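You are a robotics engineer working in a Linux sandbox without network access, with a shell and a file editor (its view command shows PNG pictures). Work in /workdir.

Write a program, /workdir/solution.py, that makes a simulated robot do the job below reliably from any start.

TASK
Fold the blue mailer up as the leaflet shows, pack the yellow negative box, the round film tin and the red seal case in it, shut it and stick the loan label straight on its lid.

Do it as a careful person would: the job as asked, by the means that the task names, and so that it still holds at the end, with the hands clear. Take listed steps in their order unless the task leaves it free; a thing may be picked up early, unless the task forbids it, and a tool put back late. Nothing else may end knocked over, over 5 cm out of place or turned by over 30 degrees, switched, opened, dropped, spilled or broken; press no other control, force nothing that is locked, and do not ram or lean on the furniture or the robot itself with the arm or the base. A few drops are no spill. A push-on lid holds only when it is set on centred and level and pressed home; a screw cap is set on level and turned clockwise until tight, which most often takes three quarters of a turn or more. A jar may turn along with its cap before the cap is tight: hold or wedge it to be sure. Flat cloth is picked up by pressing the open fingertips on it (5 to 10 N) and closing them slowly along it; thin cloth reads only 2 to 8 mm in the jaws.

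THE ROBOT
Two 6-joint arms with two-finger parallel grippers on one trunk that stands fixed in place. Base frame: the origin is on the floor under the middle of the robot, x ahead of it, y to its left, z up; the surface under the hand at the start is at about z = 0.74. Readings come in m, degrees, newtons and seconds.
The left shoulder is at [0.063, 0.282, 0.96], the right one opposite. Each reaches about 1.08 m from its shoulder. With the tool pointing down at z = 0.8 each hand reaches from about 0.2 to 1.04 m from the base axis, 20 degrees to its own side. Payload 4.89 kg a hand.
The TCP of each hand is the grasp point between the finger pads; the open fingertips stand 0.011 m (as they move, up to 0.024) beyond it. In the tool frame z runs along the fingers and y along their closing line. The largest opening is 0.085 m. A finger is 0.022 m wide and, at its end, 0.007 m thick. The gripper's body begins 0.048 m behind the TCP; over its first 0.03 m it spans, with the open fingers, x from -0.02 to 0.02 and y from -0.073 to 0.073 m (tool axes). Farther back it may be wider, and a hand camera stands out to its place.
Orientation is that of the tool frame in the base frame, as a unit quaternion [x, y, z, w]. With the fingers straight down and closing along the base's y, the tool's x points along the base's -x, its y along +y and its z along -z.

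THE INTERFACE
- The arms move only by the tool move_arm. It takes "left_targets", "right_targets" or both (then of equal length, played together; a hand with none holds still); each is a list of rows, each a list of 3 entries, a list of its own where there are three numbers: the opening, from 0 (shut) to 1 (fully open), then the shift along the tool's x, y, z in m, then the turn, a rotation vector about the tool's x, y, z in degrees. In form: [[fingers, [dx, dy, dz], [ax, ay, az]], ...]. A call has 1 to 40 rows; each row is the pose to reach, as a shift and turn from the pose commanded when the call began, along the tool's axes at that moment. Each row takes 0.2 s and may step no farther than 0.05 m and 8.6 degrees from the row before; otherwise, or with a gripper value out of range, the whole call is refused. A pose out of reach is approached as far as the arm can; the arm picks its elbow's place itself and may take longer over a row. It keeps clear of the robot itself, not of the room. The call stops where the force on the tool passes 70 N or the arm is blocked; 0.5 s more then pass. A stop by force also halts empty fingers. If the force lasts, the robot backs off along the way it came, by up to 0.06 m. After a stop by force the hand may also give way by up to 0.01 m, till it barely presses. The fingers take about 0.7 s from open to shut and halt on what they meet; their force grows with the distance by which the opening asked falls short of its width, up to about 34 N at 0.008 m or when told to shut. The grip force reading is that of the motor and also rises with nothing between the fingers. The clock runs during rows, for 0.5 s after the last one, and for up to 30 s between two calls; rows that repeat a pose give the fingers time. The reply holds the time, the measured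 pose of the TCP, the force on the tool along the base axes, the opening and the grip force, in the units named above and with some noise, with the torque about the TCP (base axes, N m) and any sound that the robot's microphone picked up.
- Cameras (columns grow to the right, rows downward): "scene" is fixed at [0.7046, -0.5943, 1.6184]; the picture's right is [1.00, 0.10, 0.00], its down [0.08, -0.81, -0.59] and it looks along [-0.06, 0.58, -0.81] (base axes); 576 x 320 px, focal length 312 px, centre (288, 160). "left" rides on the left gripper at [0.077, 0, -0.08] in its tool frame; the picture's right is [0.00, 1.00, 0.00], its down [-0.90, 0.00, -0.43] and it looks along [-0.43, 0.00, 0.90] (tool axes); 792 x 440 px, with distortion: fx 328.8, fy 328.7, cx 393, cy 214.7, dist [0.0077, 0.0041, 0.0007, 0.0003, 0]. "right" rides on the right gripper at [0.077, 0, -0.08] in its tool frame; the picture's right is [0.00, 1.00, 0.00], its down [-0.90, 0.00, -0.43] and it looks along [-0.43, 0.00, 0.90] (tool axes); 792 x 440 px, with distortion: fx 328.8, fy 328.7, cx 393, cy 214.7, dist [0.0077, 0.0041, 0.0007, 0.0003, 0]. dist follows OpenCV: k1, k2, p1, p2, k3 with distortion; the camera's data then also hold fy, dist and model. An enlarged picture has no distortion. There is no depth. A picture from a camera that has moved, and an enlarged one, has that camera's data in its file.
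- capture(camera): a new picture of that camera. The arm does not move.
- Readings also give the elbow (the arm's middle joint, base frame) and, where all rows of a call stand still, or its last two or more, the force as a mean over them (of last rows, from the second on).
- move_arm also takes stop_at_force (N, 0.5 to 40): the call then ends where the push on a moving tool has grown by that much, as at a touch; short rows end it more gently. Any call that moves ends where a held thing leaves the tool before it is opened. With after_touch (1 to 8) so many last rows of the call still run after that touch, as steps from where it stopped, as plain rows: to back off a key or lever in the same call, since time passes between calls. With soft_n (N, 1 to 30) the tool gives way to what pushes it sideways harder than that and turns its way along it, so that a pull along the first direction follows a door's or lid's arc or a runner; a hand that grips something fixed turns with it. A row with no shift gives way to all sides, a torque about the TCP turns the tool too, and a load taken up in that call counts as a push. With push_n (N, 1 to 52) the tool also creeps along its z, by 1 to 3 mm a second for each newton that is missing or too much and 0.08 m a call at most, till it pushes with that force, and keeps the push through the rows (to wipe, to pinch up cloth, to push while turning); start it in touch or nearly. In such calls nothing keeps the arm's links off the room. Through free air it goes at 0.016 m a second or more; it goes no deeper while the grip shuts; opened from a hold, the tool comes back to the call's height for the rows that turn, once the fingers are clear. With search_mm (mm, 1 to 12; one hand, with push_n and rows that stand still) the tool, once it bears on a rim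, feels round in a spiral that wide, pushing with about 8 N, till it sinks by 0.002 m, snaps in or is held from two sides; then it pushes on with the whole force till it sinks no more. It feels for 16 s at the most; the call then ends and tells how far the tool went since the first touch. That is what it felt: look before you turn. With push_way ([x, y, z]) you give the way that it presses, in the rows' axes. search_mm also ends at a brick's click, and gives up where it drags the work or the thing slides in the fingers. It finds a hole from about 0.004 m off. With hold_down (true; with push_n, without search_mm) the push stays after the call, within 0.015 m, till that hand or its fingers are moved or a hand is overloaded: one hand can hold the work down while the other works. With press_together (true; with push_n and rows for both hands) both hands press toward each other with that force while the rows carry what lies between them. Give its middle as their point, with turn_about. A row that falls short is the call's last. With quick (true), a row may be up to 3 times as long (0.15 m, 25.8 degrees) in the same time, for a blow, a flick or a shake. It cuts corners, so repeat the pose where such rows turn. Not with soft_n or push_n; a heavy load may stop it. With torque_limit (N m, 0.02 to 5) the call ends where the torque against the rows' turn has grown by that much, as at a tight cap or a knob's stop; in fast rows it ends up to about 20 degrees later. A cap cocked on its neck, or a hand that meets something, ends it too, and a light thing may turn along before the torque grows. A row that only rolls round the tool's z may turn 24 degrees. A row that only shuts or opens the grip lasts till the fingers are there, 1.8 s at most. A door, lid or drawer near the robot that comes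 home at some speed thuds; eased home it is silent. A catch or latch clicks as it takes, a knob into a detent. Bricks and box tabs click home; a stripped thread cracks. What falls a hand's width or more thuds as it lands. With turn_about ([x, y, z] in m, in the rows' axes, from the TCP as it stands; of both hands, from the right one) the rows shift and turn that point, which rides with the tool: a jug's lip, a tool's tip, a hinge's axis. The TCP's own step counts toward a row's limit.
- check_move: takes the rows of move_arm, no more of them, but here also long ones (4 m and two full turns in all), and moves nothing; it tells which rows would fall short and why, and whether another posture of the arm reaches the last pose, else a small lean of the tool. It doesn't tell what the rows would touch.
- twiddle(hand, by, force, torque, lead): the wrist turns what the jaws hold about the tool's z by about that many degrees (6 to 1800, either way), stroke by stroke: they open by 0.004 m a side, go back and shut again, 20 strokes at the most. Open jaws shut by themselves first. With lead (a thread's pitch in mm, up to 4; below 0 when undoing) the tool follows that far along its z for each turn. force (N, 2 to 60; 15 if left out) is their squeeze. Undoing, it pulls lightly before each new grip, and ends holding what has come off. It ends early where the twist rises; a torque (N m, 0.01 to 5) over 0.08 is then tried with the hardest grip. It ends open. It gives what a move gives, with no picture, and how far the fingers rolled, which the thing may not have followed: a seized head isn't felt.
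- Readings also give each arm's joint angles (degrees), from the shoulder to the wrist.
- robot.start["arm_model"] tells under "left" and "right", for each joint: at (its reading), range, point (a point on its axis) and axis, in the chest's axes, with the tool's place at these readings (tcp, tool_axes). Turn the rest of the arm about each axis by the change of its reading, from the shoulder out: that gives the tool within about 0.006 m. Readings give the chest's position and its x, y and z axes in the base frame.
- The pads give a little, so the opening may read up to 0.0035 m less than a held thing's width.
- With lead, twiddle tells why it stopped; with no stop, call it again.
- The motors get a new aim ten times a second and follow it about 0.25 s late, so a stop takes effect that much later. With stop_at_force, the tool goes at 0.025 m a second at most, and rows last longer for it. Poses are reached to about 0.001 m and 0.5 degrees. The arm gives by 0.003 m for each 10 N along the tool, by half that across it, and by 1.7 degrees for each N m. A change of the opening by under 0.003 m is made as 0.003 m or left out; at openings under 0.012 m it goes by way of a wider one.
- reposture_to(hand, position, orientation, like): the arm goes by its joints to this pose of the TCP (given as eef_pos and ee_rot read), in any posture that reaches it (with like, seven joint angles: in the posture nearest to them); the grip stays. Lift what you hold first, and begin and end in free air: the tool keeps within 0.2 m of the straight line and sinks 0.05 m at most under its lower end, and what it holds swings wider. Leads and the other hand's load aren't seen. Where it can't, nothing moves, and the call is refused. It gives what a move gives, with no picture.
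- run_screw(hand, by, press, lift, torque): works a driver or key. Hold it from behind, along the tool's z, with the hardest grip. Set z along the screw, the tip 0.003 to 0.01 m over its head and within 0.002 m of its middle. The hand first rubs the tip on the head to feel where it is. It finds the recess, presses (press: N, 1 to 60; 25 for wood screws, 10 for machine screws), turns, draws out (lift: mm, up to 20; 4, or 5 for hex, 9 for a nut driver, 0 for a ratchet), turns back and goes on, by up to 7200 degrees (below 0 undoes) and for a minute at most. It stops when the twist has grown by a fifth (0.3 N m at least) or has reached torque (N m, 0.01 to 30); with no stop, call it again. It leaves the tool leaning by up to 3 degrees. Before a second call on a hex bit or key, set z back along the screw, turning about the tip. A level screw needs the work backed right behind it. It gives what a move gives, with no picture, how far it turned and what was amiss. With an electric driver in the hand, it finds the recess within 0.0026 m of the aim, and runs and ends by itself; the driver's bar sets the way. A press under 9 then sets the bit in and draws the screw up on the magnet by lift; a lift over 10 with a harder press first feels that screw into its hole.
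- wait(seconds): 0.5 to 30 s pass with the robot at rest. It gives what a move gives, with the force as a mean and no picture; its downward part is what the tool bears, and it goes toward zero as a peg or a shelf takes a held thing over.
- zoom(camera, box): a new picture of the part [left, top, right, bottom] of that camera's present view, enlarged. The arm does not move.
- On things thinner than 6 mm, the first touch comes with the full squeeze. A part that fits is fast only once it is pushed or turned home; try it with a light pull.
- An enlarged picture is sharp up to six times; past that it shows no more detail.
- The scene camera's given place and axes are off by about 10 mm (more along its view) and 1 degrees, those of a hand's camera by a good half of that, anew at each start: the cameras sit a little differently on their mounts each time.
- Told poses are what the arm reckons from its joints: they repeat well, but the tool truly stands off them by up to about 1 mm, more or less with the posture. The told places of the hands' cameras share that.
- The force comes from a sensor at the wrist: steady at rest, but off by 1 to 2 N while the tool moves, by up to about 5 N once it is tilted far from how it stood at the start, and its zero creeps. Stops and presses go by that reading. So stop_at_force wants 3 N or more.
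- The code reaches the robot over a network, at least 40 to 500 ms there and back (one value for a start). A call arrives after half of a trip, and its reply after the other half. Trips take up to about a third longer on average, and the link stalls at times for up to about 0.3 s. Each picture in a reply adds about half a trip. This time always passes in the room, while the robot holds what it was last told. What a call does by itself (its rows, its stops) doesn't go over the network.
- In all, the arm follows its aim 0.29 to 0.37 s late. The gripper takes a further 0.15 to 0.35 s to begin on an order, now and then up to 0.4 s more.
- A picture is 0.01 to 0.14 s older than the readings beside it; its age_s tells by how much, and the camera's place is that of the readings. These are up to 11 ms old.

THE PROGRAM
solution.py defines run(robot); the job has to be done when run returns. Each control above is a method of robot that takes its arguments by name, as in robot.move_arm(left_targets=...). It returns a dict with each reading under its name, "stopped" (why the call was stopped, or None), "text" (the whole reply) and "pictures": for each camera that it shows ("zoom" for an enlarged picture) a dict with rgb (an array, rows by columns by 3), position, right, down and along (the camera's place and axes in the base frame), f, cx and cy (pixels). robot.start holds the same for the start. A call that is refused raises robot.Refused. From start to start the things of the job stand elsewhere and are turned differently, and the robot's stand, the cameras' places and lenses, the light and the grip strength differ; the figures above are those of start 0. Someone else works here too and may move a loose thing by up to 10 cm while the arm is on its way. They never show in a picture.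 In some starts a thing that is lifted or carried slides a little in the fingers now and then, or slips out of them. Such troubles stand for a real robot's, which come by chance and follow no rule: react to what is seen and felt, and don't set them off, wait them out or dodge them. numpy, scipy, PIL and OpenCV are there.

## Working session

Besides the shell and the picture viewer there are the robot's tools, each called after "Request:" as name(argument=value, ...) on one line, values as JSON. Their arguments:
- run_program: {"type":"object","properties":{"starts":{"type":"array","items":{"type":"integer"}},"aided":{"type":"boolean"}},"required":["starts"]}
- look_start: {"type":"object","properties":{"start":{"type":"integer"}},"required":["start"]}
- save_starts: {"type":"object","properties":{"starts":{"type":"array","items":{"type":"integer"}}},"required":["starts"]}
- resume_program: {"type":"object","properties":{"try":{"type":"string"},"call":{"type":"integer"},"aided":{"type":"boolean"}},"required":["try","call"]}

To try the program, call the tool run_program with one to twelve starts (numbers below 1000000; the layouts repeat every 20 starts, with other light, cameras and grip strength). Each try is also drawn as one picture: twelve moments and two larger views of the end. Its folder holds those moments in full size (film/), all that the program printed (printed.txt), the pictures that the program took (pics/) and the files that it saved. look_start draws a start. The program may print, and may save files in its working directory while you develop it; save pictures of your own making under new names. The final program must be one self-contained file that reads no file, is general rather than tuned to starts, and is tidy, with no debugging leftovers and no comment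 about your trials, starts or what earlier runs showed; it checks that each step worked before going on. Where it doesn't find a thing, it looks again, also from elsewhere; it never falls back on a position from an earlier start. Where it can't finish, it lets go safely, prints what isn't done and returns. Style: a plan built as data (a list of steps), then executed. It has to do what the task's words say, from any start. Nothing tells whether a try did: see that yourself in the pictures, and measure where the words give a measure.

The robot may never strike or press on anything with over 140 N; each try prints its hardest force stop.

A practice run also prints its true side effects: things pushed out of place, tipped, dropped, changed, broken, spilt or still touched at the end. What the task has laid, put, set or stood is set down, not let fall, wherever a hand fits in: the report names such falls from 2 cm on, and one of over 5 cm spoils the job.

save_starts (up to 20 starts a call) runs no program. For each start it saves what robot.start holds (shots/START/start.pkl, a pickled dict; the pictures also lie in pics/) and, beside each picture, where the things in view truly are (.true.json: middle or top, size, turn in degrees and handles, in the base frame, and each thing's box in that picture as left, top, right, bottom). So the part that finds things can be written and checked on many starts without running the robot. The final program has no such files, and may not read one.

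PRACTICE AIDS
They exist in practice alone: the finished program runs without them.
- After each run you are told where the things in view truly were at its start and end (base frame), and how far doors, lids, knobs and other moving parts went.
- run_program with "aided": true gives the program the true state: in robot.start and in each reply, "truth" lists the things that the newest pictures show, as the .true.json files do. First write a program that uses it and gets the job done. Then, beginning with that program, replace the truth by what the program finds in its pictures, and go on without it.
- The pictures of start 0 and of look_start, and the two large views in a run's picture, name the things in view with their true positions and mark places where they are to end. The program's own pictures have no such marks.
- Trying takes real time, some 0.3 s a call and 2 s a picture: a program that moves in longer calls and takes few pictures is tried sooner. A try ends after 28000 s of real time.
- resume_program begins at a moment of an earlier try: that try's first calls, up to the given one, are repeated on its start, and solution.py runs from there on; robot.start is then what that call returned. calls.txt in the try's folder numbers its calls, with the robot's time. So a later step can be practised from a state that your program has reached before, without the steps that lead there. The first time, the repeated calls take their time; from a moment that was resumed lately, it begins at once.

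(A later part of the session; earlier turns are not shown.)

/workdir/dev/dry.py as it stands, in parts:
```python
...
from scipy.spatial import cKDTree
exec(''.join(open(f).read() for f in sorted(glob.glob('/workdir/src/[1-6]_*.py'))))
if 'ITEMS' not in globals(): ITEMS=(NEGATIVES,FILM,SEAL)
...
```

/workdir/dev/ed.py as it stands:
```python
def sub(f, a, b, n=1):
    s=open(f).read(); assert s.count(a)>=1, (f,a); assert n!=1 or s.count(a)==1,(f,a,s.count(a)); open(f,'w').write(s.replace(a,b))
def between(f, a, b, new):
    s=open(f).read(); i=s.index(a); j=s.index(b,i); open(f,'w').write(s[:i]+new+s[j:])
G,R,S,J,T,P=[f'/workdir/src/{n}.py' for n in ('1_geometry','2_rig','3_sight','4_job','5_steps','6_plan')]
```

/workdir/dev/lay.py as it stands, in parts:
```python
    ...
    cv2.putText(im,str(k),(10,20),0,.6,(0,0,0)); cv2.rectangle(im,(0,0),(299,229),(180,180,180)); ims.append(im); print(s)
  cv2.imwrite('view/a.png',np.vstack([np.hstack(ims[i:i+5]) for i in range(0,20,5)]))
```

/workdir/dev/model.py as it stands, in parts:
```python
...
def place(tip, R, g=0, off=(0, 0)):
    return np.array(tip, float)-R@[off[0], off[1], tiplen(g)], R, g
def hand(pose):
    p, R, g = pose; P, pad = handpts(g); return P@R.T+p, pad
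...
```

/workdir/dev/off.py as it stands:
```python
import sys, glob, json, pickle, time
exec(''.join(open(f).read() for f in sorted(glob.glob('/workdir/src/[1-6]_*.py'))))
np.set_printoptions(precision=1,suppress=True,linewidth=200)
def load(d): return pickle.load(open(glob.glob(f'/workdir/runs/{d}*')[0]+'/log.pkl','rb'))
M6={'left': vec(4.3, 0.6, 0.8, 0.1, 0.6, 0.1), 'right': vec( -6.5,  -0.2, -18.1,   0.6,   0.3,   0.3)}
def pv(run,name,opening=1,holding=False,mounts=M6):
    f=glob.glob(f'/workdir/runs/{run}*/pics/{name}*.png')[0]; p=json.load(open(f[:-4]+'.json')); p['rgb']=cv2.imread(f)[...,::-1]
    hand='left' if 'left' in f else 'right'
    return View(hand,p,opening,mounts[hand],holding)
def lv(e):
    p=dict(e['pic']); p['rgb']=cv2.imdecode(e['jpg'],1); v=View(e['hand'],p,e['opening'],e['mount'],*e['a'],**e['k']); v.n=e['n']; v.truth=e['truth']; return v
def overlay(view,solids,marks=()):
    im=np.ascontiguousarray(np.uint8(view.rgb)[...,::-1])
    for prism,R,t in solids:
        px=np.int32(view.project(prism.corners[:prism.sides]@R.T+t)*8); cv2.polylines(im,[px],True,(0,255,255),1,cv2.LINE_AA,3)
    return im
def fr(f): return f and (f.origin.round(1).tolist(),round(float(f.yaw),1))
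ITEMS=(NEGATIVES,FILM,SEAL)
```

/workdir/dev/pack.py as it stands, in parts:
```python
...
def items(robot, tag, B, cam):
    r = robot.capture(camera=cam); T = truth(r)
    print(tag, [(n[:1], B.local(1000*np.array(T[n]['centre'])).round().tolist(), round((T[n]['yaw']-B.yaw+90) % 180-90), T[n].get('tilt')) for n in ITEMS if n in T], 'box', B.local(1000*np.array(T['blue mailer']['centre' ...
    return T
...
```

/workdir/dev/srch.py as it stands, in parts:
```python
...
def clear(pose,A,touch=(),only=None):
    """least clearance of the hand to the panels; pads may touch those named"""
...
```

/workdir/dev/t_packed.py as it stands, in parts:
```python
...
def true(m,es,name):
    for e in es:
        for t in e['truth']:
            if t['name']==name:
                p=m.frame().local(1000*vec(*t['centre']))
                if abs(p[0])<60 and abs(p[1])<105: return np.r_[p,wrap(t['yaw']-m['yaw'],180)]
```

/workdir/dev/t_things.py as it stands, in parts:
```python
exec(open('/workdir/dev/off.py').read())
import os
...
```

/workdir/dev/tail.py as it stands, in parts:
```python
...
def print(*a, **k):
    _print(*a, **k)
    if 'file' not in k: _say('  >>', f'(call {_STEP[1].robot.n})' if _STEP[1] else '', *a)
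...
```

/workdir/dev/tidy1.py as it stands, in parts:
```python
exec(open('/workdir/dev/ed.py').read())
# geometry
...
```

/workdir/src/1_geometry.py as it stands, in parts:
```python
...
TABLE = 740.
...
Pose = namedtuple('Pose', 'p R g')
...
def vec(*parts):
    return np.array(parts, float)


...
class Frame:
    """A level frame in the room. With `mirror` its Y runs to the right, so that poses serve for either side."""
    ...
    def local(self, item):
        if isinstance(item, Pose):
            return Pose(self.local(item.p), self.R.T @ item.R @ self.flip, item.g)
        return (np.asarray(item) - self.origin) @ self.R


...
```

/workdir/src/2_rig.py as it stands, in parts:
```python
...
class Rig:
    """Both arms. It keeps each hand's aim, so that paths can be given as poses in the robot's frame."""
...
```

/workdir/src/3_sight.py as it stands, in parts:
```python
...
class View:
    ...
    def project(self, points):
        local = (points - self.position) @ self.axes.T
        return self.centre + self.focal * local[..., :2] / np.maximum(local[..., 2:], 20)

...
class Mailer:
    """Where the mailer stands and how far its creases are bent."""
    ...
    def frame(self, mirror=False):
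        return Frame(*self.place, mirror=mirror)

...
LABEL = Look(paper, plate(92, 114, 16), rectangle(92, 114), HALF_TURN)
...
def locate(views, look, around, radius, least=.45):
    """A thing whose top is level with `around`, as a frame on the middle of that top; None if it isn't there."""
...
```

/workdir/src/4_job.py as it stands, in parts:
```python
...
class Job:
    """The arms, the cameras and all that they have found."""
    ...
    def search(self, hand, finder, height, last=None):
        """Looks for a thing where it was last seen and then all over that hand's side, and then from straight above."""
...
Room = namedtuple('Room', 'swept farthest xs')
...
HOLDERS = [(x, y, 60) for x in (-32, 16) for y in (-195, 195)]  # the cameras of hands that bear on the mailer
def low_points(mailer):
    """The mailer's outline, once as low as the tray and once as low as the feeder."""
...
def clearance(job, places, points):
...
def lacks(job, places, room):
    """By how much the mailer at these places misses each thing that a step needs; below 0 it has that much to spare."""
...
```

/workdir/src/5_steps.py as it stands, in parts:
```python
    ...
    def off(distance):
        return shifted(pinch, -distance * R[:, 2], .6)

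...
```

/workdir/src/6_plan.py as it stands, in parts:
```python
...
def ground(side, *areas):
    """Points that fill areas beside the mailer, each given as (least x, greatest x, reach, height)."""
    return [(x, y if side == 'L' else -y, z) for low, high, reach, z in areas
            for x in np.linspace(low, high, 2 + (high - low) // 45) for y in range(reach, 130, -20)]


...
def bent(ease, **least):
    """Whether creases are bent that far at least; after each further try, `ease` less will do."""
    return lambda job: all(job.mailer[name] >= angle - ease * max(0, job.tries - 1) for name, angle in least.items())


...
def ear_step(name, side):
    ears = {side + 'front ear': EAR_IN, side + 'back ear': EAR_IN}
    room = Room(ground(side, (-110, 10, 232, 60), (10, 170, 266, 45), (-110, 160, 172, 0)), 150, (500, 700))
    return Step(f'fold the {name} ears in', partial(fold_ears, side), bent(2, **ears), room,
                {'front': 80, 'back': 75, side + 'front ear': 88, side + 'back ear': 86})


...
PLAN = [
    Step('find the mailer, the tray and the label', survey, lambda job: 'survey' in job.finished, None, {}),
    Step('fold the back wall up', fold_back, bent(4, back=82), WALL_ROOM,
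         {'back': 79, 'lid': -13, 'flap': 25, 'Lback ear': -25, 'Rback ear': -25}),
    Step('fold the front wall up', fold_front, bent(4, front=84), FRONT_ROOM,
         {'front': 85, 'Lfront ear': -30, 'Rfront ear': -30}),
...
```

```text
truly, at the start (base frame, m): blue mailer middle [0.623, 0.006, 0.741], turned -96.0 degrees; yellow negative box middle [0.664, 0.367, 0.753], turned 175.0 degrees; blue mailer inside top [0.627, 0.006, 0.743], turned -96.0 degrees; round film tin middle [0.671, 0.448, 0.753], turned 175.0 degrees; red seal case middle [0.678, 0.529, 0.753], turned 175.0 degrees; loan label middle [0.73, -0.295, 0.815], turned -63.0 degrees; pine loan tray middle [0.671, 0.447, 0.745], turned 175.0 degrees; blue mailer right outer wall middle [0.609, -0.133, 0.741], turned to 0.0 degrees (shut 90.0, open 0.0); blue mailer right wall top middle [0.606, -0.168, 0.741], turned to 0.0 degrees (shut 90.0, open 0.0); blue mailer right inner wall middle [0.602, -0.202, 0.741], turned to 0.0 degrees (shut 90.0, open 0.0); blue mailer right back ear middle [0.701, -0.134, 0.741], turned to 0.0 degrees (shut 90.0, open 0.0); blue mailer right front ear middle [0.519, -0.116, 0.741], turned to -0.0 degrees (shut 90.0, open 0.0); label feeder middle [0.763, -0.278, 0.777], turned -63.0 degrees; blue mailer left inner wall middle [0.643, 0.215, 0.741], turned to 0.0 degrees (shut 90.0, open 0.0); blue mailer back wall middle [0.715, -0.002, 0.741], turned to 0.0 degrees (shut 90.0, open 0.0); blue mailer front wall middle [0.53, 0.015, 0.741], turned to 0.0 degrees (shut 90.0, open 0.0)
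truly, at the end (base frame, m): loan label middle [0.618, 0.04, 0.804], turned -89.0 degrees; blue mailer right wall top middle [0.619, -0.048, 0.805], turned to 81.0 degrees (shut 90.0, open 0.0); blue mailer left wall top middle [0.614, 0.163, 0.805], turned to 86.0 degrees (shut 90.0, open 0.0); blue mailer right lid wing middle [0.62, -0.039, 0.779], turned to 91.1 degrees (shut 90.0, open 0.0); blue mailer left lid wing middle [0.615, 0.154, 0.779], turned to 91.0 degrees (shut 90.0, open 0.0); blue mailer right outer wall middle [0.62, -0.051, 0.773], turned to 89.6 degrees (shut 90.0, open 0.0); blue mailer left outer wall middle [0.614, 0.166, 0.773], turned to 89.6 degrees (shut 90.0, open 0.0); blue mailer right inner wall middle [0.619, -0.044, 0.775], turned to 98.3 degrees (shut 90.0, open 0.0); blue mailer left inner wall middle [0.614, 0.159, 0.774], turned to 93.3 degrees (shut 90.0, open 0.0); blue mailer lid middle [0.618, 0.058, 0.802], turned to 91.5 degrees (shut 90.0, open 0.0); blue mailer front wall middle [0.555, 0.056, 0.773], turned to 89.4 degrees (shut 90.0, open 0.0); blue mailer tuck flap middle [0.558, 0.056, 0.772], turned to 88.1 degrees (shut 90.0, open 0.0); blue mailer back wall middle [0.678, 0.059, 0.773], turned to 90.7 degrees (shut 90.0, open 0.0); label feeder middle [0.763, -0.278, 0.777], turned -63.0 degrees; pine loan tray middle [0.671, 0.447, 0.745], turned 175.0 degrees
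truly, parts that move: blue mailer right outer wall turns from 90 (shut) to 0 (open) degrees: 0 at the start, 0 to 90.5 on the way, 89.6 at the end; blue mailer right wall top turns from 90 (shut) to 0 (open) degrees: 0 at the start, -0.6 to 82.2 on the way, 81 at the end; blue mailer right inner wall turns from 90 (shut) to 0 (open) degrees: 0 at the start, 0 to 141.1 on the way, 98.3 at the end; blue mailer right back ear turns from 90 (shut) to 0 (open) degrees: 0 at the start, -59.5 to 167 on the way, 89.6 at the end; blue mailer right front ear turns from 90 (shut) to 0 (open) degrees: -0 at the start, -63.3 to 172 on the way, 89.6 at the end; blue mailer left inner wall turns from 90 (shut) to 0 (open) degrees: 0 at the start, 0 to 139.8 on the way, 93.3 at the end; blue mailer back wall turns from 90 (shut) to 0 (open) degrees: 0 at the start, 0 to 155.2 on the way, 90.7 at the end; blue mailer front wall turns from 90 (shut) to 0 (open) degrees: 0 at the start, 0 to 157 on the way, 89.4 at the end
Hitch in "fold the back wall up": the edge has slipped off the finger
Hitch in "pack the red seal case": something is in the way beside the red seal case
All done.

start 77709: the program ran to its end; ended at 1029 s after 411 calls; force stops 0; side effects: none; picture: runs/059_start77709/film.png
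truly, at the start (base frame, m): blue mailer middle [0.568, -0.066, 0.741], turned -131.0 degrees; yellow negative box middle [0.547, 0.42, 0.753], turned -31.0 degrees; blue mailer inside top [0.571, -0.068, 0.743], turned -131.0 degrees; round film tin middle [0.505, 0.35, 0.753], turned -31.0 degrees; red seal case middle [0.464, 0.281, 0.753], turned -31.0 degrees; loan label middle [0.582, -0.382, 0.815], turned -94.0 degrees; blue mailer lid middle [0.707, -0.187, 0.741], turned to 0.0 degrees (shut 90.0, open 0.0); pine loan tray middle [0.506, 0.351, 0.745], turned -31.0 degrees; blue mailer tuck flap middle [0.773, -0.245, 0.741], turned to -0.0 degrees (shut 90.0, open 0.0); blue mailer right lid wing middle [0.628, -0.278, 0.741], turned to 0.0 degrees (shut 90.0, open 0.0); blue mailer back wall middle [0.638, -0.127, 0.741], turned to -0.0 degrees (shut 90.0, open 0.0); label feeder middle [0.619, -0.385, 0.777], turned -94.0 degrees; blue mailer right back ear middle [0.55, -0.226, 0.741], turned to 0.0 degrees (shut 90.0, open 0.0); blue mailer left lid wing middle [0.787, -0.098, 0.741], turned to 0.0 degrees (shut 90.0, open 0.0); blue mailer left back ear middle [0.725, -0.027, 0.741], turned to 0.0 degrees (shut 90.0, open 0.0); small yellow t-shirt middle [0.799, 0.453, 0.783], its own corners (two of the hem, then the upper outer ends) [[0.736, 0.465, 0.747], [0.815, 0.477, 0.747], [0.822, 0.385, 0.766], [0.743, 0.51, 0.746]], the middle of its top edge [0.89, 0.399, 0.746], 15% lying open
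truly, at the end (base frame, m): loan label middle [0.583, -0.011, 0.804], turned -92.0 degrees; blue mailer right wall top middle [0.581, -0.097, 0.805], turned to 86.9 degrees (shut 90.0, open 0.0); blue mailer left wall top middle [0.585, 0.114, 0.805], turned to 82.2 degrees (shut 90.0, open 0.0); blue mailer right lid wing middle [0.582, -0.088, 0.779], turned to 91.3 degrees (shut 90.0, open 0.0); blue mailer left lid wing middle [0.586, 0.105, 0.779], turned to 90.4 degrees (shut 90.0, open 0.0); blue mailer right outer wall middle [0.581, -0.1, 0.773], turned to 89.6 degrees (shut 90.0, open 0.0); blue mailer left outer wall middle [0.585, 0.117, 0.773], turned to 89.6 degrees (shut 90.0, open 0.0); blue mailer right inner wall middle [0.581, -0.093, 0.774], turned to 92.4 degrees (shut 90.0, open 0.0); blue mailer left inner wall middle [0.585, 0.11, 0.774], turned to 97.1 degrees (shut 90.0, open 0.0); blue mailer lid middle [0.584, 0.008, 0.802], turned to 91.5 degrees (shut 90.0, open 0.0); blue mailer front wall middle [0.521, 0.009, 0.773], turned to 89.4 degrees (shut 90.0, open 0.0); blue mailer tuck flap middle [0.524, 0.009, 0.772], turned to 88.1 degrees (shut 90.0, open 0.0); blue mailer back wall middle [0.644, 0.007, 0.773], turned to 90.7 degrees (shut 90.0, open 0.0); label feeder middle [0.619, -0.385, 0.777], turned -94.0 degrees; pine loan tray middle [0.506, 0.351, 0.745], turned -31.0 degrees
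truly, parts that move: blue mailer lid turns from 90 (shut) to 0 (open) degrees: 0 at the start, -42.8 to 91.5 on the way, 91.5 at the end; blue mailer tuck flap turns from 90 (shut) to 0 (open) degrees: -0 at the start, -0 to 108.8 on the way, 88.1 at the end; blue mailer right lid wing turns from 90 (shut) to 0 (open) degrees: 0 at the start, 0 to 172 on the way, 91.3 at the end; blue mailer back wall turns from 90 (shut) to 0 (open) degrees: -0 at the start, -0 to 156.2 on the way, 90.7 at the end; blue mailer right back ear turns from 90 (shut) to 0 (open) degrees: 0 at the start, -62.8 to 170.3 on the way, 89.6 at the end; blue mailer left lid wing turns from 90 (shut) to 0 (open) degrees: 0 at the start, 0 to 172 on the way, 90.4 at the end; blue mailer left back ear turns from 90 (shut) to 0 (open) degrees: 0 at the start, -34.2 to 168.5 on the way, 89.6 at the end; blue mailer left front ear turns from 90 (shut) to 0 (open) degrees: -0 at the start, -66.7 to 172 on the way, 89.5 at the end
Hitch in "roll the right wall in": the edge has slipped off the finger
All done.

start 123412: the program ran to its end; ended at 1016 s after 406 calls; force stops 0; side effects: none; picture: runs/059_start123412/film.png
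truly, at the start (base frame, m): blue mailer middle [0.455, 0.009, 0.741], turned -98.0 degrees; yellow negative box middle [0.62, 0.345, 0.753], turned -90.0 degrees; blue mailer inside top [0.459, 0.008, 0.743], turned -98.0 degrees; round film tin middle [0.539, 0.345, 0.753], turned -90.0 degrees; loan label middle [0.564, -0.357, 0.815], turned -93.0 degrees; blue mailer right lid wing middle [0.623, -0.136, 0.741], turned to 0.0 degrees (shut 90.0, open 0.0); blue mailer lid middle [0.638, -0.016, 0.741], turned to 0.0 degrees (shut 90.0, open 0.0); pine loan tray middle [0.54, 0.345, 0.745], turned -90.0 degrees; blue mailer tuck flap middle [0.725, -0.028, 0.741], turned to -0.0 degrees (shut 90.0, open 0.0); blue mailer back wall middle [0.547, -0.004, 0.741], turned to 0.0 degrees (shut 90.0, open 0.0); blue mailer right back ear middle [0.528, -0.135, 0.741], turned to 0.0 degrees (shut 90.0, open 0.0); small yellow t-shirt middle [0.798, 0.503, 0.783], its own corners (two of the hem, then the upper outer ends) [[0.736, 0.515, 0.747], [0.815, 0.528, 0.747], [0.822, 0.435, 0.766], [0.743, 0.56, 0.746]], the middle of its top edge [0.889, 0.449, 0.746], 15% lying open; small linen hamper middle [0.795, 0.502, 0.785], turned -90.0 degrees; blue mailer left lid wing middle [0.655, 0.103, 0.741], turned to 0.0 degrees (shut 90.0, open 0.0); blue mailer right outer wall middle [0.436, -0.13, 0.741], turned to 0.0 degrees (shut 90.0, open 0.0); blue mailer left back ear middle [0.564, 0.128, 0.741], turned to 0.0 degrees (shut 90.0, open 0.0)
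truly, at the end (base frame, m): loan label middle [0.585, 0.011, 0.804], turned -91.0 degrees; blue mailer left wall top middle [0.585, 0.134, 0.805], turned to 81.1 degrees (shut 90.0, open 0.0); blue mailer right wall top middle [0.585, -0.077, 0.805], turned to 81.2 degrees (shut 90.0, open 0.0); blue mailer left lid wing middle [0.585, 0.125, 0.779], turned to 90.6 degrees (shut 90.0, open 0.0); blue mailer right lid wing middle [0.585, -0.068, 0.779], turned to 90.8 degrees (shut 90.0, open 0.0); blue mailer left outer wall middle [0.585, 0.137, 0.773], turned to 89.6 degrees (shut 90.0, open 0.0); blue mailer left inner wall middle [0.585, 0.13, 0.775], turned to 98.2 degrees (shut 90.0, open 0.0); blue mailer right outer wall middle [0.585, -0.08, 0.773], turned to 89.6 degrees (shut 90.0, open 0.0); blue mailer right inner wall middle [0.585, -0.073, 0.775], turned to 98.1 degrees (shut 90.0, open 0.0); blue mailer lid middle [0.585, 0.028, 0.802], turned to 91.5 degrees (shut 90.0, open 0.0); blue mailer front wall middle [0.523, 0.028, 0.773], turned to 89.4 degrees (shut 90.0, open 0.0); blue mailer tuck flap middle [0.526, 0.028, 0.772], turned to 88.1 degrees (shut 90.0, open 0.0); blue mailer back wall middle [0.646, 0.028, 0.773], turned to 90.7 degrees (shut 90.0, open 0.0); pine loan tray middle [0.539, 0.345, 0.745], turned -90.0 degrees; label feeder middle [0.601, -0.359, 0.777], turned -93.0 degrees
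truly, parts that move: blue mailer right lid wing turns from 90 (shut) to 0 (open) degrees: 0 at the start, 0 to 172 on the way, 90.8 at the end; blue mailer lid turns from 90 (shut) to 0 (open) degrees: 0 at the start, -43.4 to 91.5 on the way, 91.5 at the end; blue mailer tuck flap turns from 90 (shut) to 0 (open) degrees: -0 at the start, -0 to 108.6 on the way, 88.1 at the end; blue mailer back wall turns from 90 (shut) to 0 (open) degrees: 0 at the start, 0 to 156.1 on the way, 90.7 at the end; blue mailer right back ear turns from 90 (shut) to 0 (open) degrees: 0 at the start, -34.1 to 169.5 on the way, 89.6 at the end; blue mailer left lid wing turns from 90 (shut) to 0 (open) degrees: 0 at the start, 0 to 172 on the way, 90.6 at the end; blue mailer right outer wall turns from 90 (shut) to 0 (open) degrees: 0 at the start, 0 to 90.5 on the way, 89.6 at the end; blue mailer left back ear turns from 90 (shut) to 0 (open) degrees: 0 at the start, -62.6 to 167.8 on the way, 89.6 at the end
Hitch in "pack the round film tin": something is in the way beside the round film tin
All done.

start 900005: the program ran to its end; ended at 1015 s after 410 calls; force stops 0; side effects: none; picture: runs/059_start900005/film.png
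truly, at the start (base frame, m): blue mailer middle [0.672, 0.007, 0.741], turned -107.0 degrees; yellow negative box middle [0.653, 0.436, 0.753], turned 54.0 degrees; blue mailer inside top [0.676, 0.005, 0.743], turned -107.0 degrees; round film tin middle [0.719, 0.388, 0.753], turned 54.0 degrees; red seal case middle [0.784, 0.341, 0.753], turned 54.0 degrees; loan label middle [0.737, -0.332, 0.815], turned -88.0 degrees; pine loan tray middle [0.718, 0.389, 0.745], turned 54.0 degrees; blue mailer right front ear middle [0.545, -0.092, 0.741], turned to -0.0 degrees (shut 90.0, open 0.0); blue mailer right inner wall middle [0.61, -0.193, 0.741], turned to 0.0 degrees (shut 90.0, open 0.0); blue mailer right wall top middle [0.62, -0.16, 0.741], turned to 0.0 degrees (shut 90.0, open 0.0); blue mailer right outer wall middle [0.63, -0.127, 0.741], turned to 0.0 degrees (shut 90.0, open 0.0); blue mailer left front ear middle [0.624, 0.16, 0.741], turned to -0.0 degrees (shut 90.0, open 0.0); blue mailer left inner wall middle [0.735, 0.206, 0.741], turned to 0.0 degrees (shut 90.0, open 0.0); blue mailer left wall top middle [0.725, 0.173, 0.741], turned to 0.0 degrees (shut 90.0, open 0.0); blue mailer right back ear middle [0.72, -0.147, 0.741], turned to 0.0 degrees (shut 90.0, open 0.0); blue mailer left outer wall middle [0.714, 0.14, 0.741], turned to 0.0 degrees (shut 90.0, open 0.0)
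truly, at the end (base frame, m): loan label middle [0.652, -0.075, 0.804], turned -96.0 degrees; blue mailer right wall top middle [0.642, -0.166, 0.805], turned to 80.2 degrees (shut 90.0, open 0.0); blue mailer left wall top middle [0.664, 0.044, 0.805], turned to 82.4 degrees (shut 90.0, open 0.0); blue mailer right lid wing middle [0.643, -0.157, 0.779], turned to 90.5 degrees (shut 90.0, open 0.0); blue mailer left lid wing middle [0.664, 0.035, 0.779], turned to 90.3 degrees (shut 90.0, open 0.0); blue mailer right outer wall middle [0.641, -0.169, 0.773], turned to 89.6 degrees (shut 90.0, open 0.0); blue mailer right inner wall middle [0.642, -0.162, 0.775], turned to 99.0 degrees (shut 90.0, open 0.0); blue mailer left outer wall middle [0.665, 0.047, 0.773], turned to 89.6 degrees (shut 90.0, open 0.0); blue mailer left inner wall middle [0.664, 0.04, 0.774], turned to 96.9 degrees (shut 90.0, open 0.0); blue mailer lid middle [0.654, -0.061, 0.802], turned to 91.5 degrees (shut 90.0, open 0.0); blue mailer front wall middle [0.591, -0.054, 0.773], turned to 89.4 degrees (shut 90.0, open 0.0); blue mailer tuck flap middle [0.595, -0.055, 0.772], turned to 88.1 degrees (shut 90.0, open 0.0); label feeder middle [0.774, -0.331, 0.777], turned -88.0 degrees; blue mailer back wall middle [0.714, -0.068, 0.773], turned to 90.7 degrees (shut 90.0, open 0.0); pine loan tray middle [0.718, 0.389, 0.745], turned 54.0 degrees
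truly, parts that move: blue mailer right front ear turns from 90 (shut) to 0 (open) degrees: -0 at the start, -63.7 to 172 on the way, 89.6 at the end; blue mailer right inner wall turns from 90 (shut) to 0 (open) degrees: 0 at the start, 0 to 141 on the way, 99 at the end; blue mailer right wall top turns from 90 (shut) to 0 (open) degrees: 0 at the start, -0.7 to 81.5 on the way, 80.2 at the end; blue mailer right outer wall turns from 90 (shut) to 0 (open) degrees: 0 at the start, 0 to 90.5 on the way, 89.6 at the end; blue mailer left front ear turns from 90 (shut) to 0 (open) degrees: -0 at the start, -65.9 to 172 on the way, 89.5 at the end; blue mailer left inner wall turns from 90 (shut) to 0 (open) degrees: 0 at the start, 0 to 136.8 on the way, 96.9 at the end; blue mailer left wall top turns from 90 (shut) to 0 (open) degrees: 0 at the start, -0.7 to 83.6 on the way, 82.4 at the end; blue mailer right back ear turns from 90 (shut) to 0 (open) degrees: 0 at the start, -32.1 to 164.6 on the way, 89.6 at the end
Hitch in "pack the round film tin": something is in the way beside the round film tin
All done.
```

```bash
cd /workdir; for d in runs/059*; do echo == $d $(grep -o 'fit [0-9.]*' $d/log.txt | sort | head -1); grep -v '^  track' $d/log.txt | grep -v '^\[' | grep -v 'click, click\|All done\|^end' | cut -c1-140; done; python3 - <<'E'
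exec(open('/workdir/dev/off.py').read())
ims=[]
for run in ('059_start31410','059_start123412','059_start900005'):
    n0=int(re.search(r'\(call (\d+)\) Hitch in "pack',open(f'runs/{run}/log.txt').read()).group(1))
    L=load(run)
    V={e['n']:e for e in L if e['kind']=='view'}
    ns=[max(n for n in V if n<n0),[n for n in V if n>n0][3],[n for n in V if n>n0][4]]
    for n in ns:
        im=cv2.imdecode(V[n]['jpg'],1)[...,::-1].copy(); cv2.putText(im,f'{run[9:]} {n}',(10,40),0,1.2,(0,0,255),3); ims.append(cv2.resize(im,(440,244)))
cv2.imwrite('view/a.png',np.vstack([np.hstack(ims[i:i+3]) for i in (0,3,6)]))
E
grep -A12 '^\[17' runs/059_start15002/log.txt | cut -c1-120
```

```text
== runs/059_start123412 fit 0.77
  >> (call 249) Hitch in "pack the round film tin": something is in the way beside the round film tin
== runs/059_start15002 fit 0.71
== runs/059_start271838 fit 0.79
  >> (call 57) Hitch in "fold the front wall up": the edge has slipped off the finger
    call 211  [] {'right': [-4, -3, 44]} [9.2]
== runs/059_start31410 fit 0.78
  >> (call 27) Hitch in "fold the back wall up": the edge has slipped off the finger
    call 28 right hand out of reach, approached as far as the arm can: row 6 (row 6: joint 3 at its end (1 is at the shoulder); short by 0.0
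    call 30 right hand out of reach, approached as far as the arm can: row 2 (row 2: joint 3 at its end (1 is at the shoulder); short by 0.0
    call 170  [] {'left': [-5, 3, 40]} [9.3]
  >> (call 281) Hitch in "pack the red seal case": something is in the way beside the red seal case
== runs/059_start4054 fit 0.79
    call 152  [] {'left': [0, 5, 38]} [9.6]
== runs/059_start5559 fit 0.78
    call 280 stopped in row 6 (left hand): the held thing left the tool; the commanded pose is now the measured one [] {'left': [0, 0, 0]} [
  >> (call 280) Hitch in "pack the red seal case": stopped in row 6 (left hand): the held thing left the tool; the commanded pose is now the
== runs/059_start620315 fit 0.80
    call 152  [] {'left': [-4, 2, 35]} [9.6]
    call 180  [] {'right': [-3, -2, 44]} [9.6]
== runs/059_start7421 fit 0.77
    call 165  [] {'left': [-3, 3, 42]} [9.2]
    call 195  [] {'right': [-2, -3, 41]} [9.2]
== runs/059_start77709 fit 0.80
    call 165  [] {'left': [-3, 8, 44]} [9.6]
    call 188  [] {'left': [-8, 2, 32]} [0.0]
  >> (call 194) Hitch in "roll the right wall in": the edge has slipped off the finger
    call 222  [] {'right': [-2, -4, 42]} [9.6]
== runs/059_start88111 fit 0.77
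== runs/059_start900005 fit 0.81
    call 181  [] {'left': [-2, 4, 41]} [9.3]
  >> (call 254) Hitch in "pack the round film tin": something is in the way beside the round film tin
== runs/059_start9936 fit 0.79
    call 163  [] {'left': [-7, 7, 38]} [9.6]
[17] call 346 t=914 lay the label on the lid
  track [356, 357] fit 0.86 0.5s x=594 y=-115 yaw=1 lid=102 flap=84
  track [372] fit 0.98 0.1s x=593 y=-115 yaw=0
  track [374] fit 0.71 0.6s x=595 y=-115 yaw=0
  track [376] fit 0.94 0.1s x=593 y=-115 yaw=0
  track [378] fit 0.93 0.1s x=593 y=-114 yaw=0
  track [391, 392] fit 0.92 0.2s x=593 y=-115 yaw=0
[18] call 392 t=1004 press the label on
  track [404, 405] fit 0.92 0.3s x=594 y=-115 yaw=0
  >> (call 405) All done.
end call 405 t=1080 cpu=27
```

View /workdir/view/a.png

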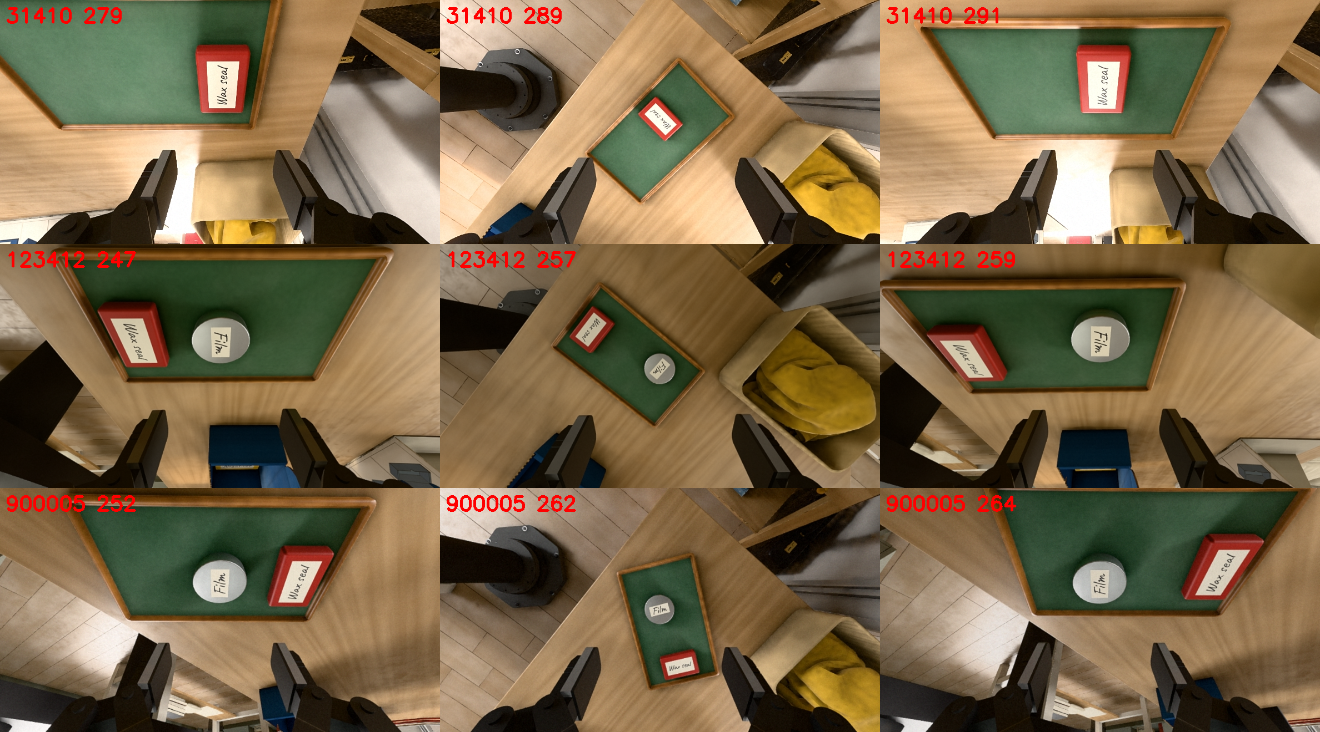

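```bash
cd /workdir && python3 - <<'E'
exec(open('/workdir/dev/off.py').read())
L=load('059_start15002')
last=None
for e in L:
    if e['kind']=='view' and e['state']['frames'].get('feeder')!=last:
        last=e['state']['frames'].get('feeder'); print('feeder',e['n'],np.array(last))
for e in L:
    if e['kind']=='view' and e['hand']=='right' and e['n']>17:
        v=lv(e); c=vec(625,-392,815); px=v.project(c)
        if 60<px[0]<730 and 40<px[1]<400 and v.clear[int(px[1]),int(px[0])]:
            f=locate([v],LABEL,c,40)
            if f: print(e['n'],fr(f))
print([(e['k'],e['n']) for e in L if e['kind']=='step'])
E
python3 dev/show.py 059_start15002 358 372 | cut -c1-130
```

```text
feeder 16 [ 625.7 -392.   -36.5  815. ]
feeder 363 [ 615.1 -396.   -29.2  815. ]
359 ([615.0, -396.4, 815.0], -29.2)
361 ([615.1, -396.0, 815.0], -29.2)
363 ([615.6, -395.9, 815.0], -29.2)
[(0, 0), (1, 17), (2, 56), (3, 78), (4, 106), (5, 123), (6, 142), (7, 182), (8, 211), (9, 232), (10, 240), (11, 261), (12, 269), (13, 290), (14, 304), (15, 318), (16, 332), (17, 346), (18, 392)]
358 t=937.2 | r aim [  20.9 -287.2  391.4] g85 off [-0.1 -0.  -0.2] F [-0.6  1.4  0.4] w 85.2   
360 t=939.7 | r aim [  19.2 -281.   292.3] g85 off [ 0.3 -0.   0.2] F [-0.3  0.9  0.5] w 85.2   
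362 t=942.2 | r aim [  23.3 -269.5  164.6] g85 off [0.1 0.7 0.4] F [ 0.2 -0.   0.9] w 85.2   
365 t=945.7 | r aim [ -68.8 -290.4  110. ] g30 off [-0.1  0.3  1. ] F [ 0.8  0.1 -0.9] w 29.5   
366 t=949.9 | r aim [ -30.6 -312.2   78. ] g30 off [-0.  -0.2 -0.8] F [ 0.3  0.8 -0.6] w 29.5   
367 t=952.1 | r aim [ -28.5 -313.4   82.2] g0 off [ 0.3 -0.6 -0.9] F [ 1.7 -0.4  0.7] w 0.5   
368 t=956.1 | r aim [ -23.2 -316.4   98.6] g0 off [-0.2 -0.8 -1.1] F [ 0.7 -1.4  1. ] w 0.7   
369 t=959.2 | r aim [ -21.9 -317.1  165. ] g0 off [-0.9  0.  -1. ] F [ 1.3 -0.  -0.6] w 0.5   
371 t=962.5 | r aim [ -21.9 -317.1  165. ] g0 off [-0.5 -0.5 -0.6] F [ 0.9 -0.1 -0.7] w 0.5 | l aim [  2.   23.5 339.7] g85 off [ 
```

```bash
cd /workdir && python3 - <<'E'
exec(open('/workdir/dev/off.py').read())
L=load('059_start15002')
ims=[];ns=[]
for e in L:
    if e['kind']=='view' and e['hand']=='left' and 17<e['n']<215:
        v=lv(e); c=vec(625,-392,815); px=v.project(c)
        if 60<px[0]<730 and 10<px[1]<430:
            v.clear[:]=True
            f=locate([v],LABEL,c,40,least=.3)
            print(e['n'],np.array(e['state']['mailer'][0]),fr(f))
E
python3 dev/show.py 059_start15002 17 28 | cut -c1-190
```

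```text
27 [551.2 -98.8 -19. ] ([623.0, -391.8, 815.0], -36.3)
30 [541.4 -90.7  -2.2] ([626.9, -393.8, 815.0], -38.3)
55 [541.4 -90.7  -2.2] ([623.5, -392.3, 815.0], -36.8)
58 [540.5 -91.8  -2.7] ([628.6, -395.7, 815.0], -36.9)
77 [540.5 -91.8  -2.7] ([623.5, -391.8, 815.0], -36.8)
88 [541.2 -92.1  -1.5] ([623.6, -391.4, 815.0], -36.8)
105 [524.9 -85.7   6.6] ([614.2, -396.4, 815.0], -29.1)
122 [525.9 -85.9   6.8] ([613.7, -396.4, 815.0], -29.3)
141 [526.2 -85.9   7. ] ([613.8, -396.7, 815.0], -29.3)
152 [527.9 -85.6   7.8] ([617.0, -410.4, 815.0], 60.4)
181 [ 530.3 -118.7   -3. ] ([613.9, -396.0, 815.0], -28.8)
210 [ 532.1 -118.    -2.9] ([613.6, -395.8, 815.0], -28.9)
18 t=27.1 | l aim [-33. 160.  93.] g0 off [-0.7  0.6 -0.4] F [ 0.  -0.1  0.3] w 0.0 | r aim [ -33. -160.   93.] g0 off [-0.9 -1.2  0. ] F [0.1 0.6 0.9] w 0.0   
20 t=29.7 | l aim [ -8. 145.   9.] g0 off [ 0.3  0.2 -0.1] F [-0.3 -0.   0.1] w 0.0 | r aim [  -8. -145.    9.] g0 off [-0.3  0.3 -0.1] F [-0.7  0.3  0.2] w 0.0   
21 t=31.6 | l aim [ -7.6 145.2  -5.1] g0 off [ 0.2 -0.2  8.4] F [-0.1  0.3  1.2] w 0.0  stopped in row 5 (left ha 
22 t=33.4 | r aim [  -8.2 -144.7   -5.1] g0 off [-0.2 -0.2  8.3] F [0.5 0.9 1.3] w 0.0  stopped in row 5 (right h 
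23 t=34.8 | l aim [ -8.  145.   -0.7] g0 off [0.3 0.1 3.9] F [0.7 0.  7.8] w 0.0 | r aim [  -8.  -145.    -0.8] g0 off [-0.5  0.2  3.8] F [-4.1  0.3 11.2] w 0.0   
24 t=37.6 | l aim [-76.  137.   -0.7] g0 off [2.1 0.9 3.9] F [2.6 2.  7.7] w 0.0 | r aim [  25.9 -134.5   -0.8] g0 off [ 0.1 -0.2  3.7] F [-3.7 -2.8 10.6] w 0.0   
25 t=40.0 | l aim [-104.7  142.2   93.3] g0 off [ 0.5 -0.4  0.2] F [-0.6 -0.2 -0.1] w 0.0 | r aim [   7.7 -157.4   93.2] g0 off [ 0.3  0.  -0.2] F [ 0.4  0.3 -0.7] w 0.0   
26 t=42.6 | l aim [-32.4 174.1 335.2] g85 off [-0.7  0.3  0.2] F [ 0.2  0.3 -0.4] w 84.7 | r aim [  -7.5 -176.9  335.2] g85 off [-0.1 -0.7 -0. ] F [0.1 0.7 0.2] w 85.2   
```

```bash
cd /workdir && python3 dev/show.py 059_start15002 93 103 | cut -c1-130; python3 - <<'E'
import sys; sys.path.insert(0,'/workdir/dev')
exec(open('/workdir/dev/off.py').read())
import model as M
class Rg: pass
for d in sorted(glob.glob('/workdir/runs/05[789]_*')):
    run=d.split('/')[-1]; L=load(run+'/../'+run) if 0 else pickle.load(open(d+'/log.pkl','rb'))
    st=[e for e in L if e['kind']=='step' and e['k']==1][0]['state']
    F=Frame(*st['frames']['feeder']); Ty=Frame(*st['frames']['tray']); out={}
    for e in L:
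        if e['kind']=='play' and e['step'] and e['step'] not in (17,):
            rg=Rg(); rg.aim={h:Pose(*p) for h,p in e['start'].items()}
            rows=Rig.rows(rg,{h:[Pose(*p) for p in v] for h,v in e['paths'].items()},10)
            for h,poses in rows.items():
                for i,Pp in enumerate(poses):
                    if Pp.p[2]>TABLE+130: continue
                    pts,pad=M.hand(Pp)
                    for nm,fr_,mid,half,ht in (('feeder',F,(24,0),(70,60),76),('tray',Ty,(0,0),(76,126),24)):
                        if nm=='tray' and e['step'] in (8,10,12): continue
                        l=fr_.local(pts); dd=np.c_[abs(l[:,:2]-mid)-half,pts[:,2]-TABLE-ht]; dd=np.linalg.norm(dd.clip(0),axis=1)+dd.max(1).clip(None,0)
                        k=(nm,e['step'])
                        if dd.min()<8 and dd.min()<out.get(k,(99,))[0]:
                            B=Frame(*e['mailer'][0]); out[k]=(round(dd.min()),e['n'][0],B.local(pts[dd.argmin()]).round().astype(int).tolist())
    if out: print(run,out)
E
```

```text
93 t=238.4 | l aim [-7.7 54.9 -5.2] g0 off [-0.  -0.1 12.3] F [ 0.7 -0.1  0.6] w 0.0  stopped in row 6 (left ha 
94 t=241.0 | l aim [-7.7 54.8  7.1] g0 off [-0.  -0.1 -0.7] F [-5.4  3.3 30. ] w 0.0   
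95 t=244.4 | r aim [ -40. -210.  160.] g0 off [-0.5 -0.1  0.4] F [0.5 0.2 1.3] w 0.0   
96 t=247.4 | r aim [-108.  -121.2   16.8] g0 off [-1.5 -0.5  0.1] F [0.4 1.  0.7] w 0.0   
97 t=256.2 | r aim [-46.  -60.7  21.1] g0 off [ 1.1 -0.3  0.4] F [ 3.  -2.1  0.6] w 0.0   
98 t=259.8 | r aim [ -31.6 -141.1   92.1] g0 off [-0.  -0.1  0.2] F [-0.1  0.3 -0.3] w 0.0   
99 t=263.4 | r aim [ 120. -163.   75.] g0 off [ 0.  -0.3  0.5] F [-1.6  2.1  1.2] w 0.0   
100 t=274.8 | r aim [ 48.3 -60.5  27. ] g0 off [ 0.2  0.4 -0.1] F [-0.8  0.1 -0.4] w 0.0   
101 t=278.6 | r aim [   4.5 -170.5   98.6] g0 off [ 0.3  0.2 -0.3] F [-0.5  0.8 -0.4] w 0.0   
102 t=281.7 | r aim [ -40. -210.  160.] g0 off [ 0.9  0.4 -1.1] F [-0.4  1.2 -0.2] w 0.0   
103 t=284.5 | l aim [-33.   80.   96.8] g0 off [ 0.1 -0.3  0.8] F [ 0.8  0.  -0.6] w 0.0   
059_start15002 {('feeder', 3): (-10, 100, [73, -254, 46])}
059_start31410 {('tray', 6): (7, 160, [11, 263, 21])}
```

```bash
cd /workdir && python3 - <<'E'
import sys; sys.path.insert(0,'/workdir/dev')
exec(open('/workdir/dev/off.py').read())
import model as M
L=load('059_start15002')
st=[e for e in L if e['kind']=='view' and e['n']==91][0]['state']
class Jb:
    obstacles=Job.obstacles
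job=Jb(); job.mailer=Mailer(*st['mailer']); job.tray=Frame(*st['frames']['tray']); job.feeder=Frame(*st['frames']['feeder']); job.thing=None; job.depth=st['depth']; job.tries=0
print(job.mailer.place, lacks(job,job.mailer.place[None],PLAN[3].room).T)
B=job.mailer.frame(); print('feeder corners',[B.local(job.feeder(vec(24+a*70,b*60,0)))[:2].round().tolist() for a in(-1,1) for b in(-1,1)])
# envelope of the right hand below the feeder's top, by x
class Rg: pass
for step in (3,7):
  A=[]
  for e in L:
    if e['kind']=='play' and e['step']==step and 'right' in e['paths'] and e['n'][0]>(92 if step==3 else 190):
        rg=Rg(); rg.aim={h:Pose(*p) for h,p in e['start'].items()}; Bf=Frame(*e['mailer'][0])
        for Pp in Rig.rows(rg,{h:[Pose(*p) for p in v] for h,v in e['paths'].items()},6)['right']:
            pts=Bf.local(M.hand(Pp)[0]); A.append(pts[pts[:,2]<82])
  A=np.vstack(A); print(step,[(x,int(-A[(A[:,0]>=x)&(A[:,0]<x+15),1].min(initial=0))) for x in range(-150,200,15)])
E
```

```text
[524.9 -85.7   6.6] [[   9.4  -13.7 -170.4 -190.7  -24.9 -175.1  -33.6]]
feeder corners [[-10.0, -328.0], [72.0, -241.0], [93.0, -424.0], [174.0, -336.0]]
3 [(-150, 0), (-135, 169), (-120, 188), (-105, 197), (-90, 223), (-75, 230), (-60, 196), (-45, 192), (-30, 189), (-15, 183), (0, 227), (15, 246), (30, 253), (45, 255), (60, 255), (75, 257), (90, 257), (105, 263), (120, 262), (135, 262), (150, 256), (165, 236), (180, 235), (195, 0)]
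7 [(-150, 127), (-135, 127), (-120, 127), (-105, 127), (-90, 124), (-75, 144), (-60, 176), (-45, 178), (-30, 307), (-15, 307), (0, 307), (15, 307), (30, 0), (45, 0), (60, 0), (75, 0), (90, 0), (105, 0), (120, 0), (135, 0), (150, 0), (165, 0), (180, 0), (195, 0)]
```

```bash
cd /workdir && python3 - <<'E'
import sys; sys.path.insert(0,'/workdir/dev')
exec(open('/workdir/dev/off.py').read())
L=load('059_start15002')
st=[e for e in L if e['kind']=='step' and e['k']==3][0]['state']
class Jb:
    obstacles=Job.obstacles
job=Jb(); job.mailer=Mailer(*st['mailer']); job.tray=Frame(*st['frames']['tray']); job.feeder=Frame(*st['frames']['feeder']); job.thing=None; job.depth=st['depth']; job.tries=0
print(job.mailer.place,job.depth)
for f in glob.glob('/workdir/shots/2/pics/*scene.true.json'):
    for t in json.load(open(f))['things']:
        if t['name'] in('label feeder','pine loan tray','loan label'): print(t['name'],t.get('size'),t['centre'],t['yaw'])
sw=[(x,y,z) for lo,hi,reach,z in ((-95,-60,232,60),(-110,10,198,60),(10,170,262,45),(-110,160,172,0)) for x in np.arange(lo,hi+1,5) for y in range(-reach,-130,10)]
room=Room(sw,150,(500,760))
grid=np.stack(np.meshgrid(np.arange(500,760,8.),np.arange(-130,-40,2.),np.arange(-28,29,2.)),-1).reshape(-1,3)
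lk=np.concatenate([lacks(job,g,room) for g in np.array_split(grid,20)],1)
for x in np.arange(500,760,16.):
    s=''
    for lim in (15,29):
        m=(grid[:,0]==x)&(abs(grid[:,2])<=lim); i=np.flatnonzero(m)[lk[0,m].argmin()]; s+=f'{grid[i]} {lk[0,i]:.0f} d{lk[1,i]:.0f} r{lk[3,i]:.0f}   '
    m=(grid[:,0]==x)&(abs(grid[:,2])<=15); c=clearance(job,grid[m],np.vstack([low_points(job.mailer),HOLDERS])); print(s,'pass',c.max().round(),grid[m][c.argmax()])
E
```

```text
[541.2 -92.1  -1.5] (np.float64(457.6938886947901), np.float64(858.63067464279))
loan label [0.114, 0.092, 0.0] [0.625, -0.392, 0.815] -126.0
pine loan tray [0.15, 0.25, 0.011] [0.59, 0.245, 0.745] -90.0
[500. -78.  14.] 3 d24 r-197   [500. -96. -28.] -22 d43 r-292    pass 52.0 [ 500. -130.  -10.]
[516. -78.  14.] 5 d8 r-183   [516. -88. -28.] -13 d27 r-275    pass 52.0 [ 516. -130.  -14.]
[532. -76.  14.] 7 d-8 r-168   [532. -82.  28.] -9 d11 r-182    pass 44.0 [ 532. -122.  -14.]
[548. -74.  12.] 8 d-28 r-156   [548. -78.  28.] -4 d-5 r-170    pass 35.0 [ 548. -114.  -14.]
[564. -76.  14.] 5 d-40 r-140   [564. -78.  24.] -1 d-26 r-146    pass 29.0 [ 564. -108.  -14.]
[580. -80.  14.] 1 d-56 r-127   [580. -76.  26.] -0 d-39 r-139    pass 21.0 [ 580. -100.  -14.]
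[596. -80.  14.] 2 d-72 r-113   [596. -76.  24.] 2 d-58 r-120    pass 13.0 [596. -92. -14.]
[612. -80.  10.] 2 d-95 r-104   [612. -72.  28.] 1 d-69 r-119    pass 5.0 [612. -84. -14.]
[628. -78.   6.] 2 d-118 r-95   [628. -78.  28.] -5 d-85 r-102    pass 6.0 [628. -78.   0.]
[644. -76.   2.] 1 d-141 r-86   [644. -84.  28.] -10 d-101 r-85    pass 5.0 [644. -80.  -4.]
[660. -76.  -2.] 1 d-157 r-78   [660. -88.  28.] -15 d-117 r-69    pass 9.0 [660. -88.  14.]
[676. -76.   0.] -0 d-177 r-60   [676. -94.  28.] -21 d-133 r-52    pass 14.0 [676. -94.  14.]
[692. -78.   0.] -3 d-193 r-45   [ 692. -100.   28.] -26 d-149 r-35    pass 20.0 [692. -98.  14.]
[708. -90.  14.] -8 d-184 r-14   [ 708. -104.   28.] -31 d-165 r-19    pass 25.0 [ 708. -104.   14.]
[724. -94.  14.] -13 d-200 r-0   [ 724. -110.   28.] -36 d-181 r-2    pass 30.0 [ 724. -108.   14.]
[740. -68. -14.] -25 d-216 r-24   [ 740. -116.   28.] -41 d-197 r14    pass 36.0 [ 740. -112.   14.]
[756. -64. -14.] -34 d-232 r-7   [ 756. -120.   28.] -47 d-213 r30    pass 43.0 [ 756. -116.   14.]
```

```bash
cd /workdir && rm -rf src_059 && cp -r src src_059 && python3 - <<'E'
exec(open('/workdir/dev/ed.py').read())
sub(P,"2 + (high - low) // 45","2 + (high - low) // 14")
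sub(P,"""    room = Room(ground(side, (-110, 10, 232, 60), (10, 170, 266, 45), (-110, 160, 172, 0)), 150, (500, 700))
""","""    swept = ground(side, (-95, -60, 232, 60), (-110, 10, 200, 60), (10, 170, 262, 45), (-110, 160, 172, 0))
""")
sub(P,"""bent(2, **ears), room,
""","""bent(2, **ears), Room(swept, 150, (500, 700)),
""")
E
sed "s#/workdir/src/#/workdir/src_059/#" dev/dry.py > dev/dry_old.py
(timeout 570 python3 dev/dry_old.py $(seq 0 19) > /tmp/old.txt 2>&1 &) ; timeout 570 python3 dev/dry.py $(seq 0 19) > /tmp/new.txt 2>&1; sleep 5
python3 - <<'E'
o=open('/tmp/old.txt').read().splitlines(); n=open('/tmp/new.txt').read().splitlines()
import re
f=lambda s:'; '.join(p for p in s.split('; ') if 'spare' not in p or int(p.split()[-1])<12)
for i in range(0,min(len(o),len(n)),2):
    if o[i]!=n[i]:
        print('OLD',re.sub(r'[.]| +(?= )','',o[i]),'|',f(o[i+1].strip())); print('NEW',re.sub(r'[.]| +(?= )','',n[i]),'|',f(n[i+1].strip()))
print(len(o),len(n))
E
```

```text
OLD 0 time 916 1:[601 -15 0] 6:[545 -45 0] 17:[591 -45 0] | 
NEW 0 time 916 1:[585 -15 0] 6:[561 -45 -4] 17:[591 -45 0] | 
OLD 2 time 932 1:[ 529 -100 0] 3:[521 -80 8]!0=2 6:[ 513 -115 0] 17:[ 591 -110 0] | 3 fold_ears:1115 r feeder -4
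NEW 2 time 932 1:[ 529 -100 0] 3:[521 -80 8]!0=9 6:[ 513 -115 0] 17:[ 591 -110 0] | 3 fold_ears:1115 r feeder -4
OLD 7 time 900 1:[585 -80 0] 7:[577 -55 0] | 
NEW 7 time 900 1:[585 -85 0] 7:[577 -55 0] | 
OLD 8 time 916 1:[569 10 0] 6:[529 -15 0] 17:[591 -15 0] | 17 peel:1476 r jump -26
NEW 8 time 916 1:[569 5 0] 6:[529 -15 0] 17:[591 -15 0] | 17 peel:1476 r jump -26
OLD 10 time 894 1:[623 6 -6] 3:[633 60 8] 6:[609 40 0] | 
NEW 10 time 894 1:[623 6 -6] 3:[625 60 8] 6:[609 40 0] | 
40 40
```

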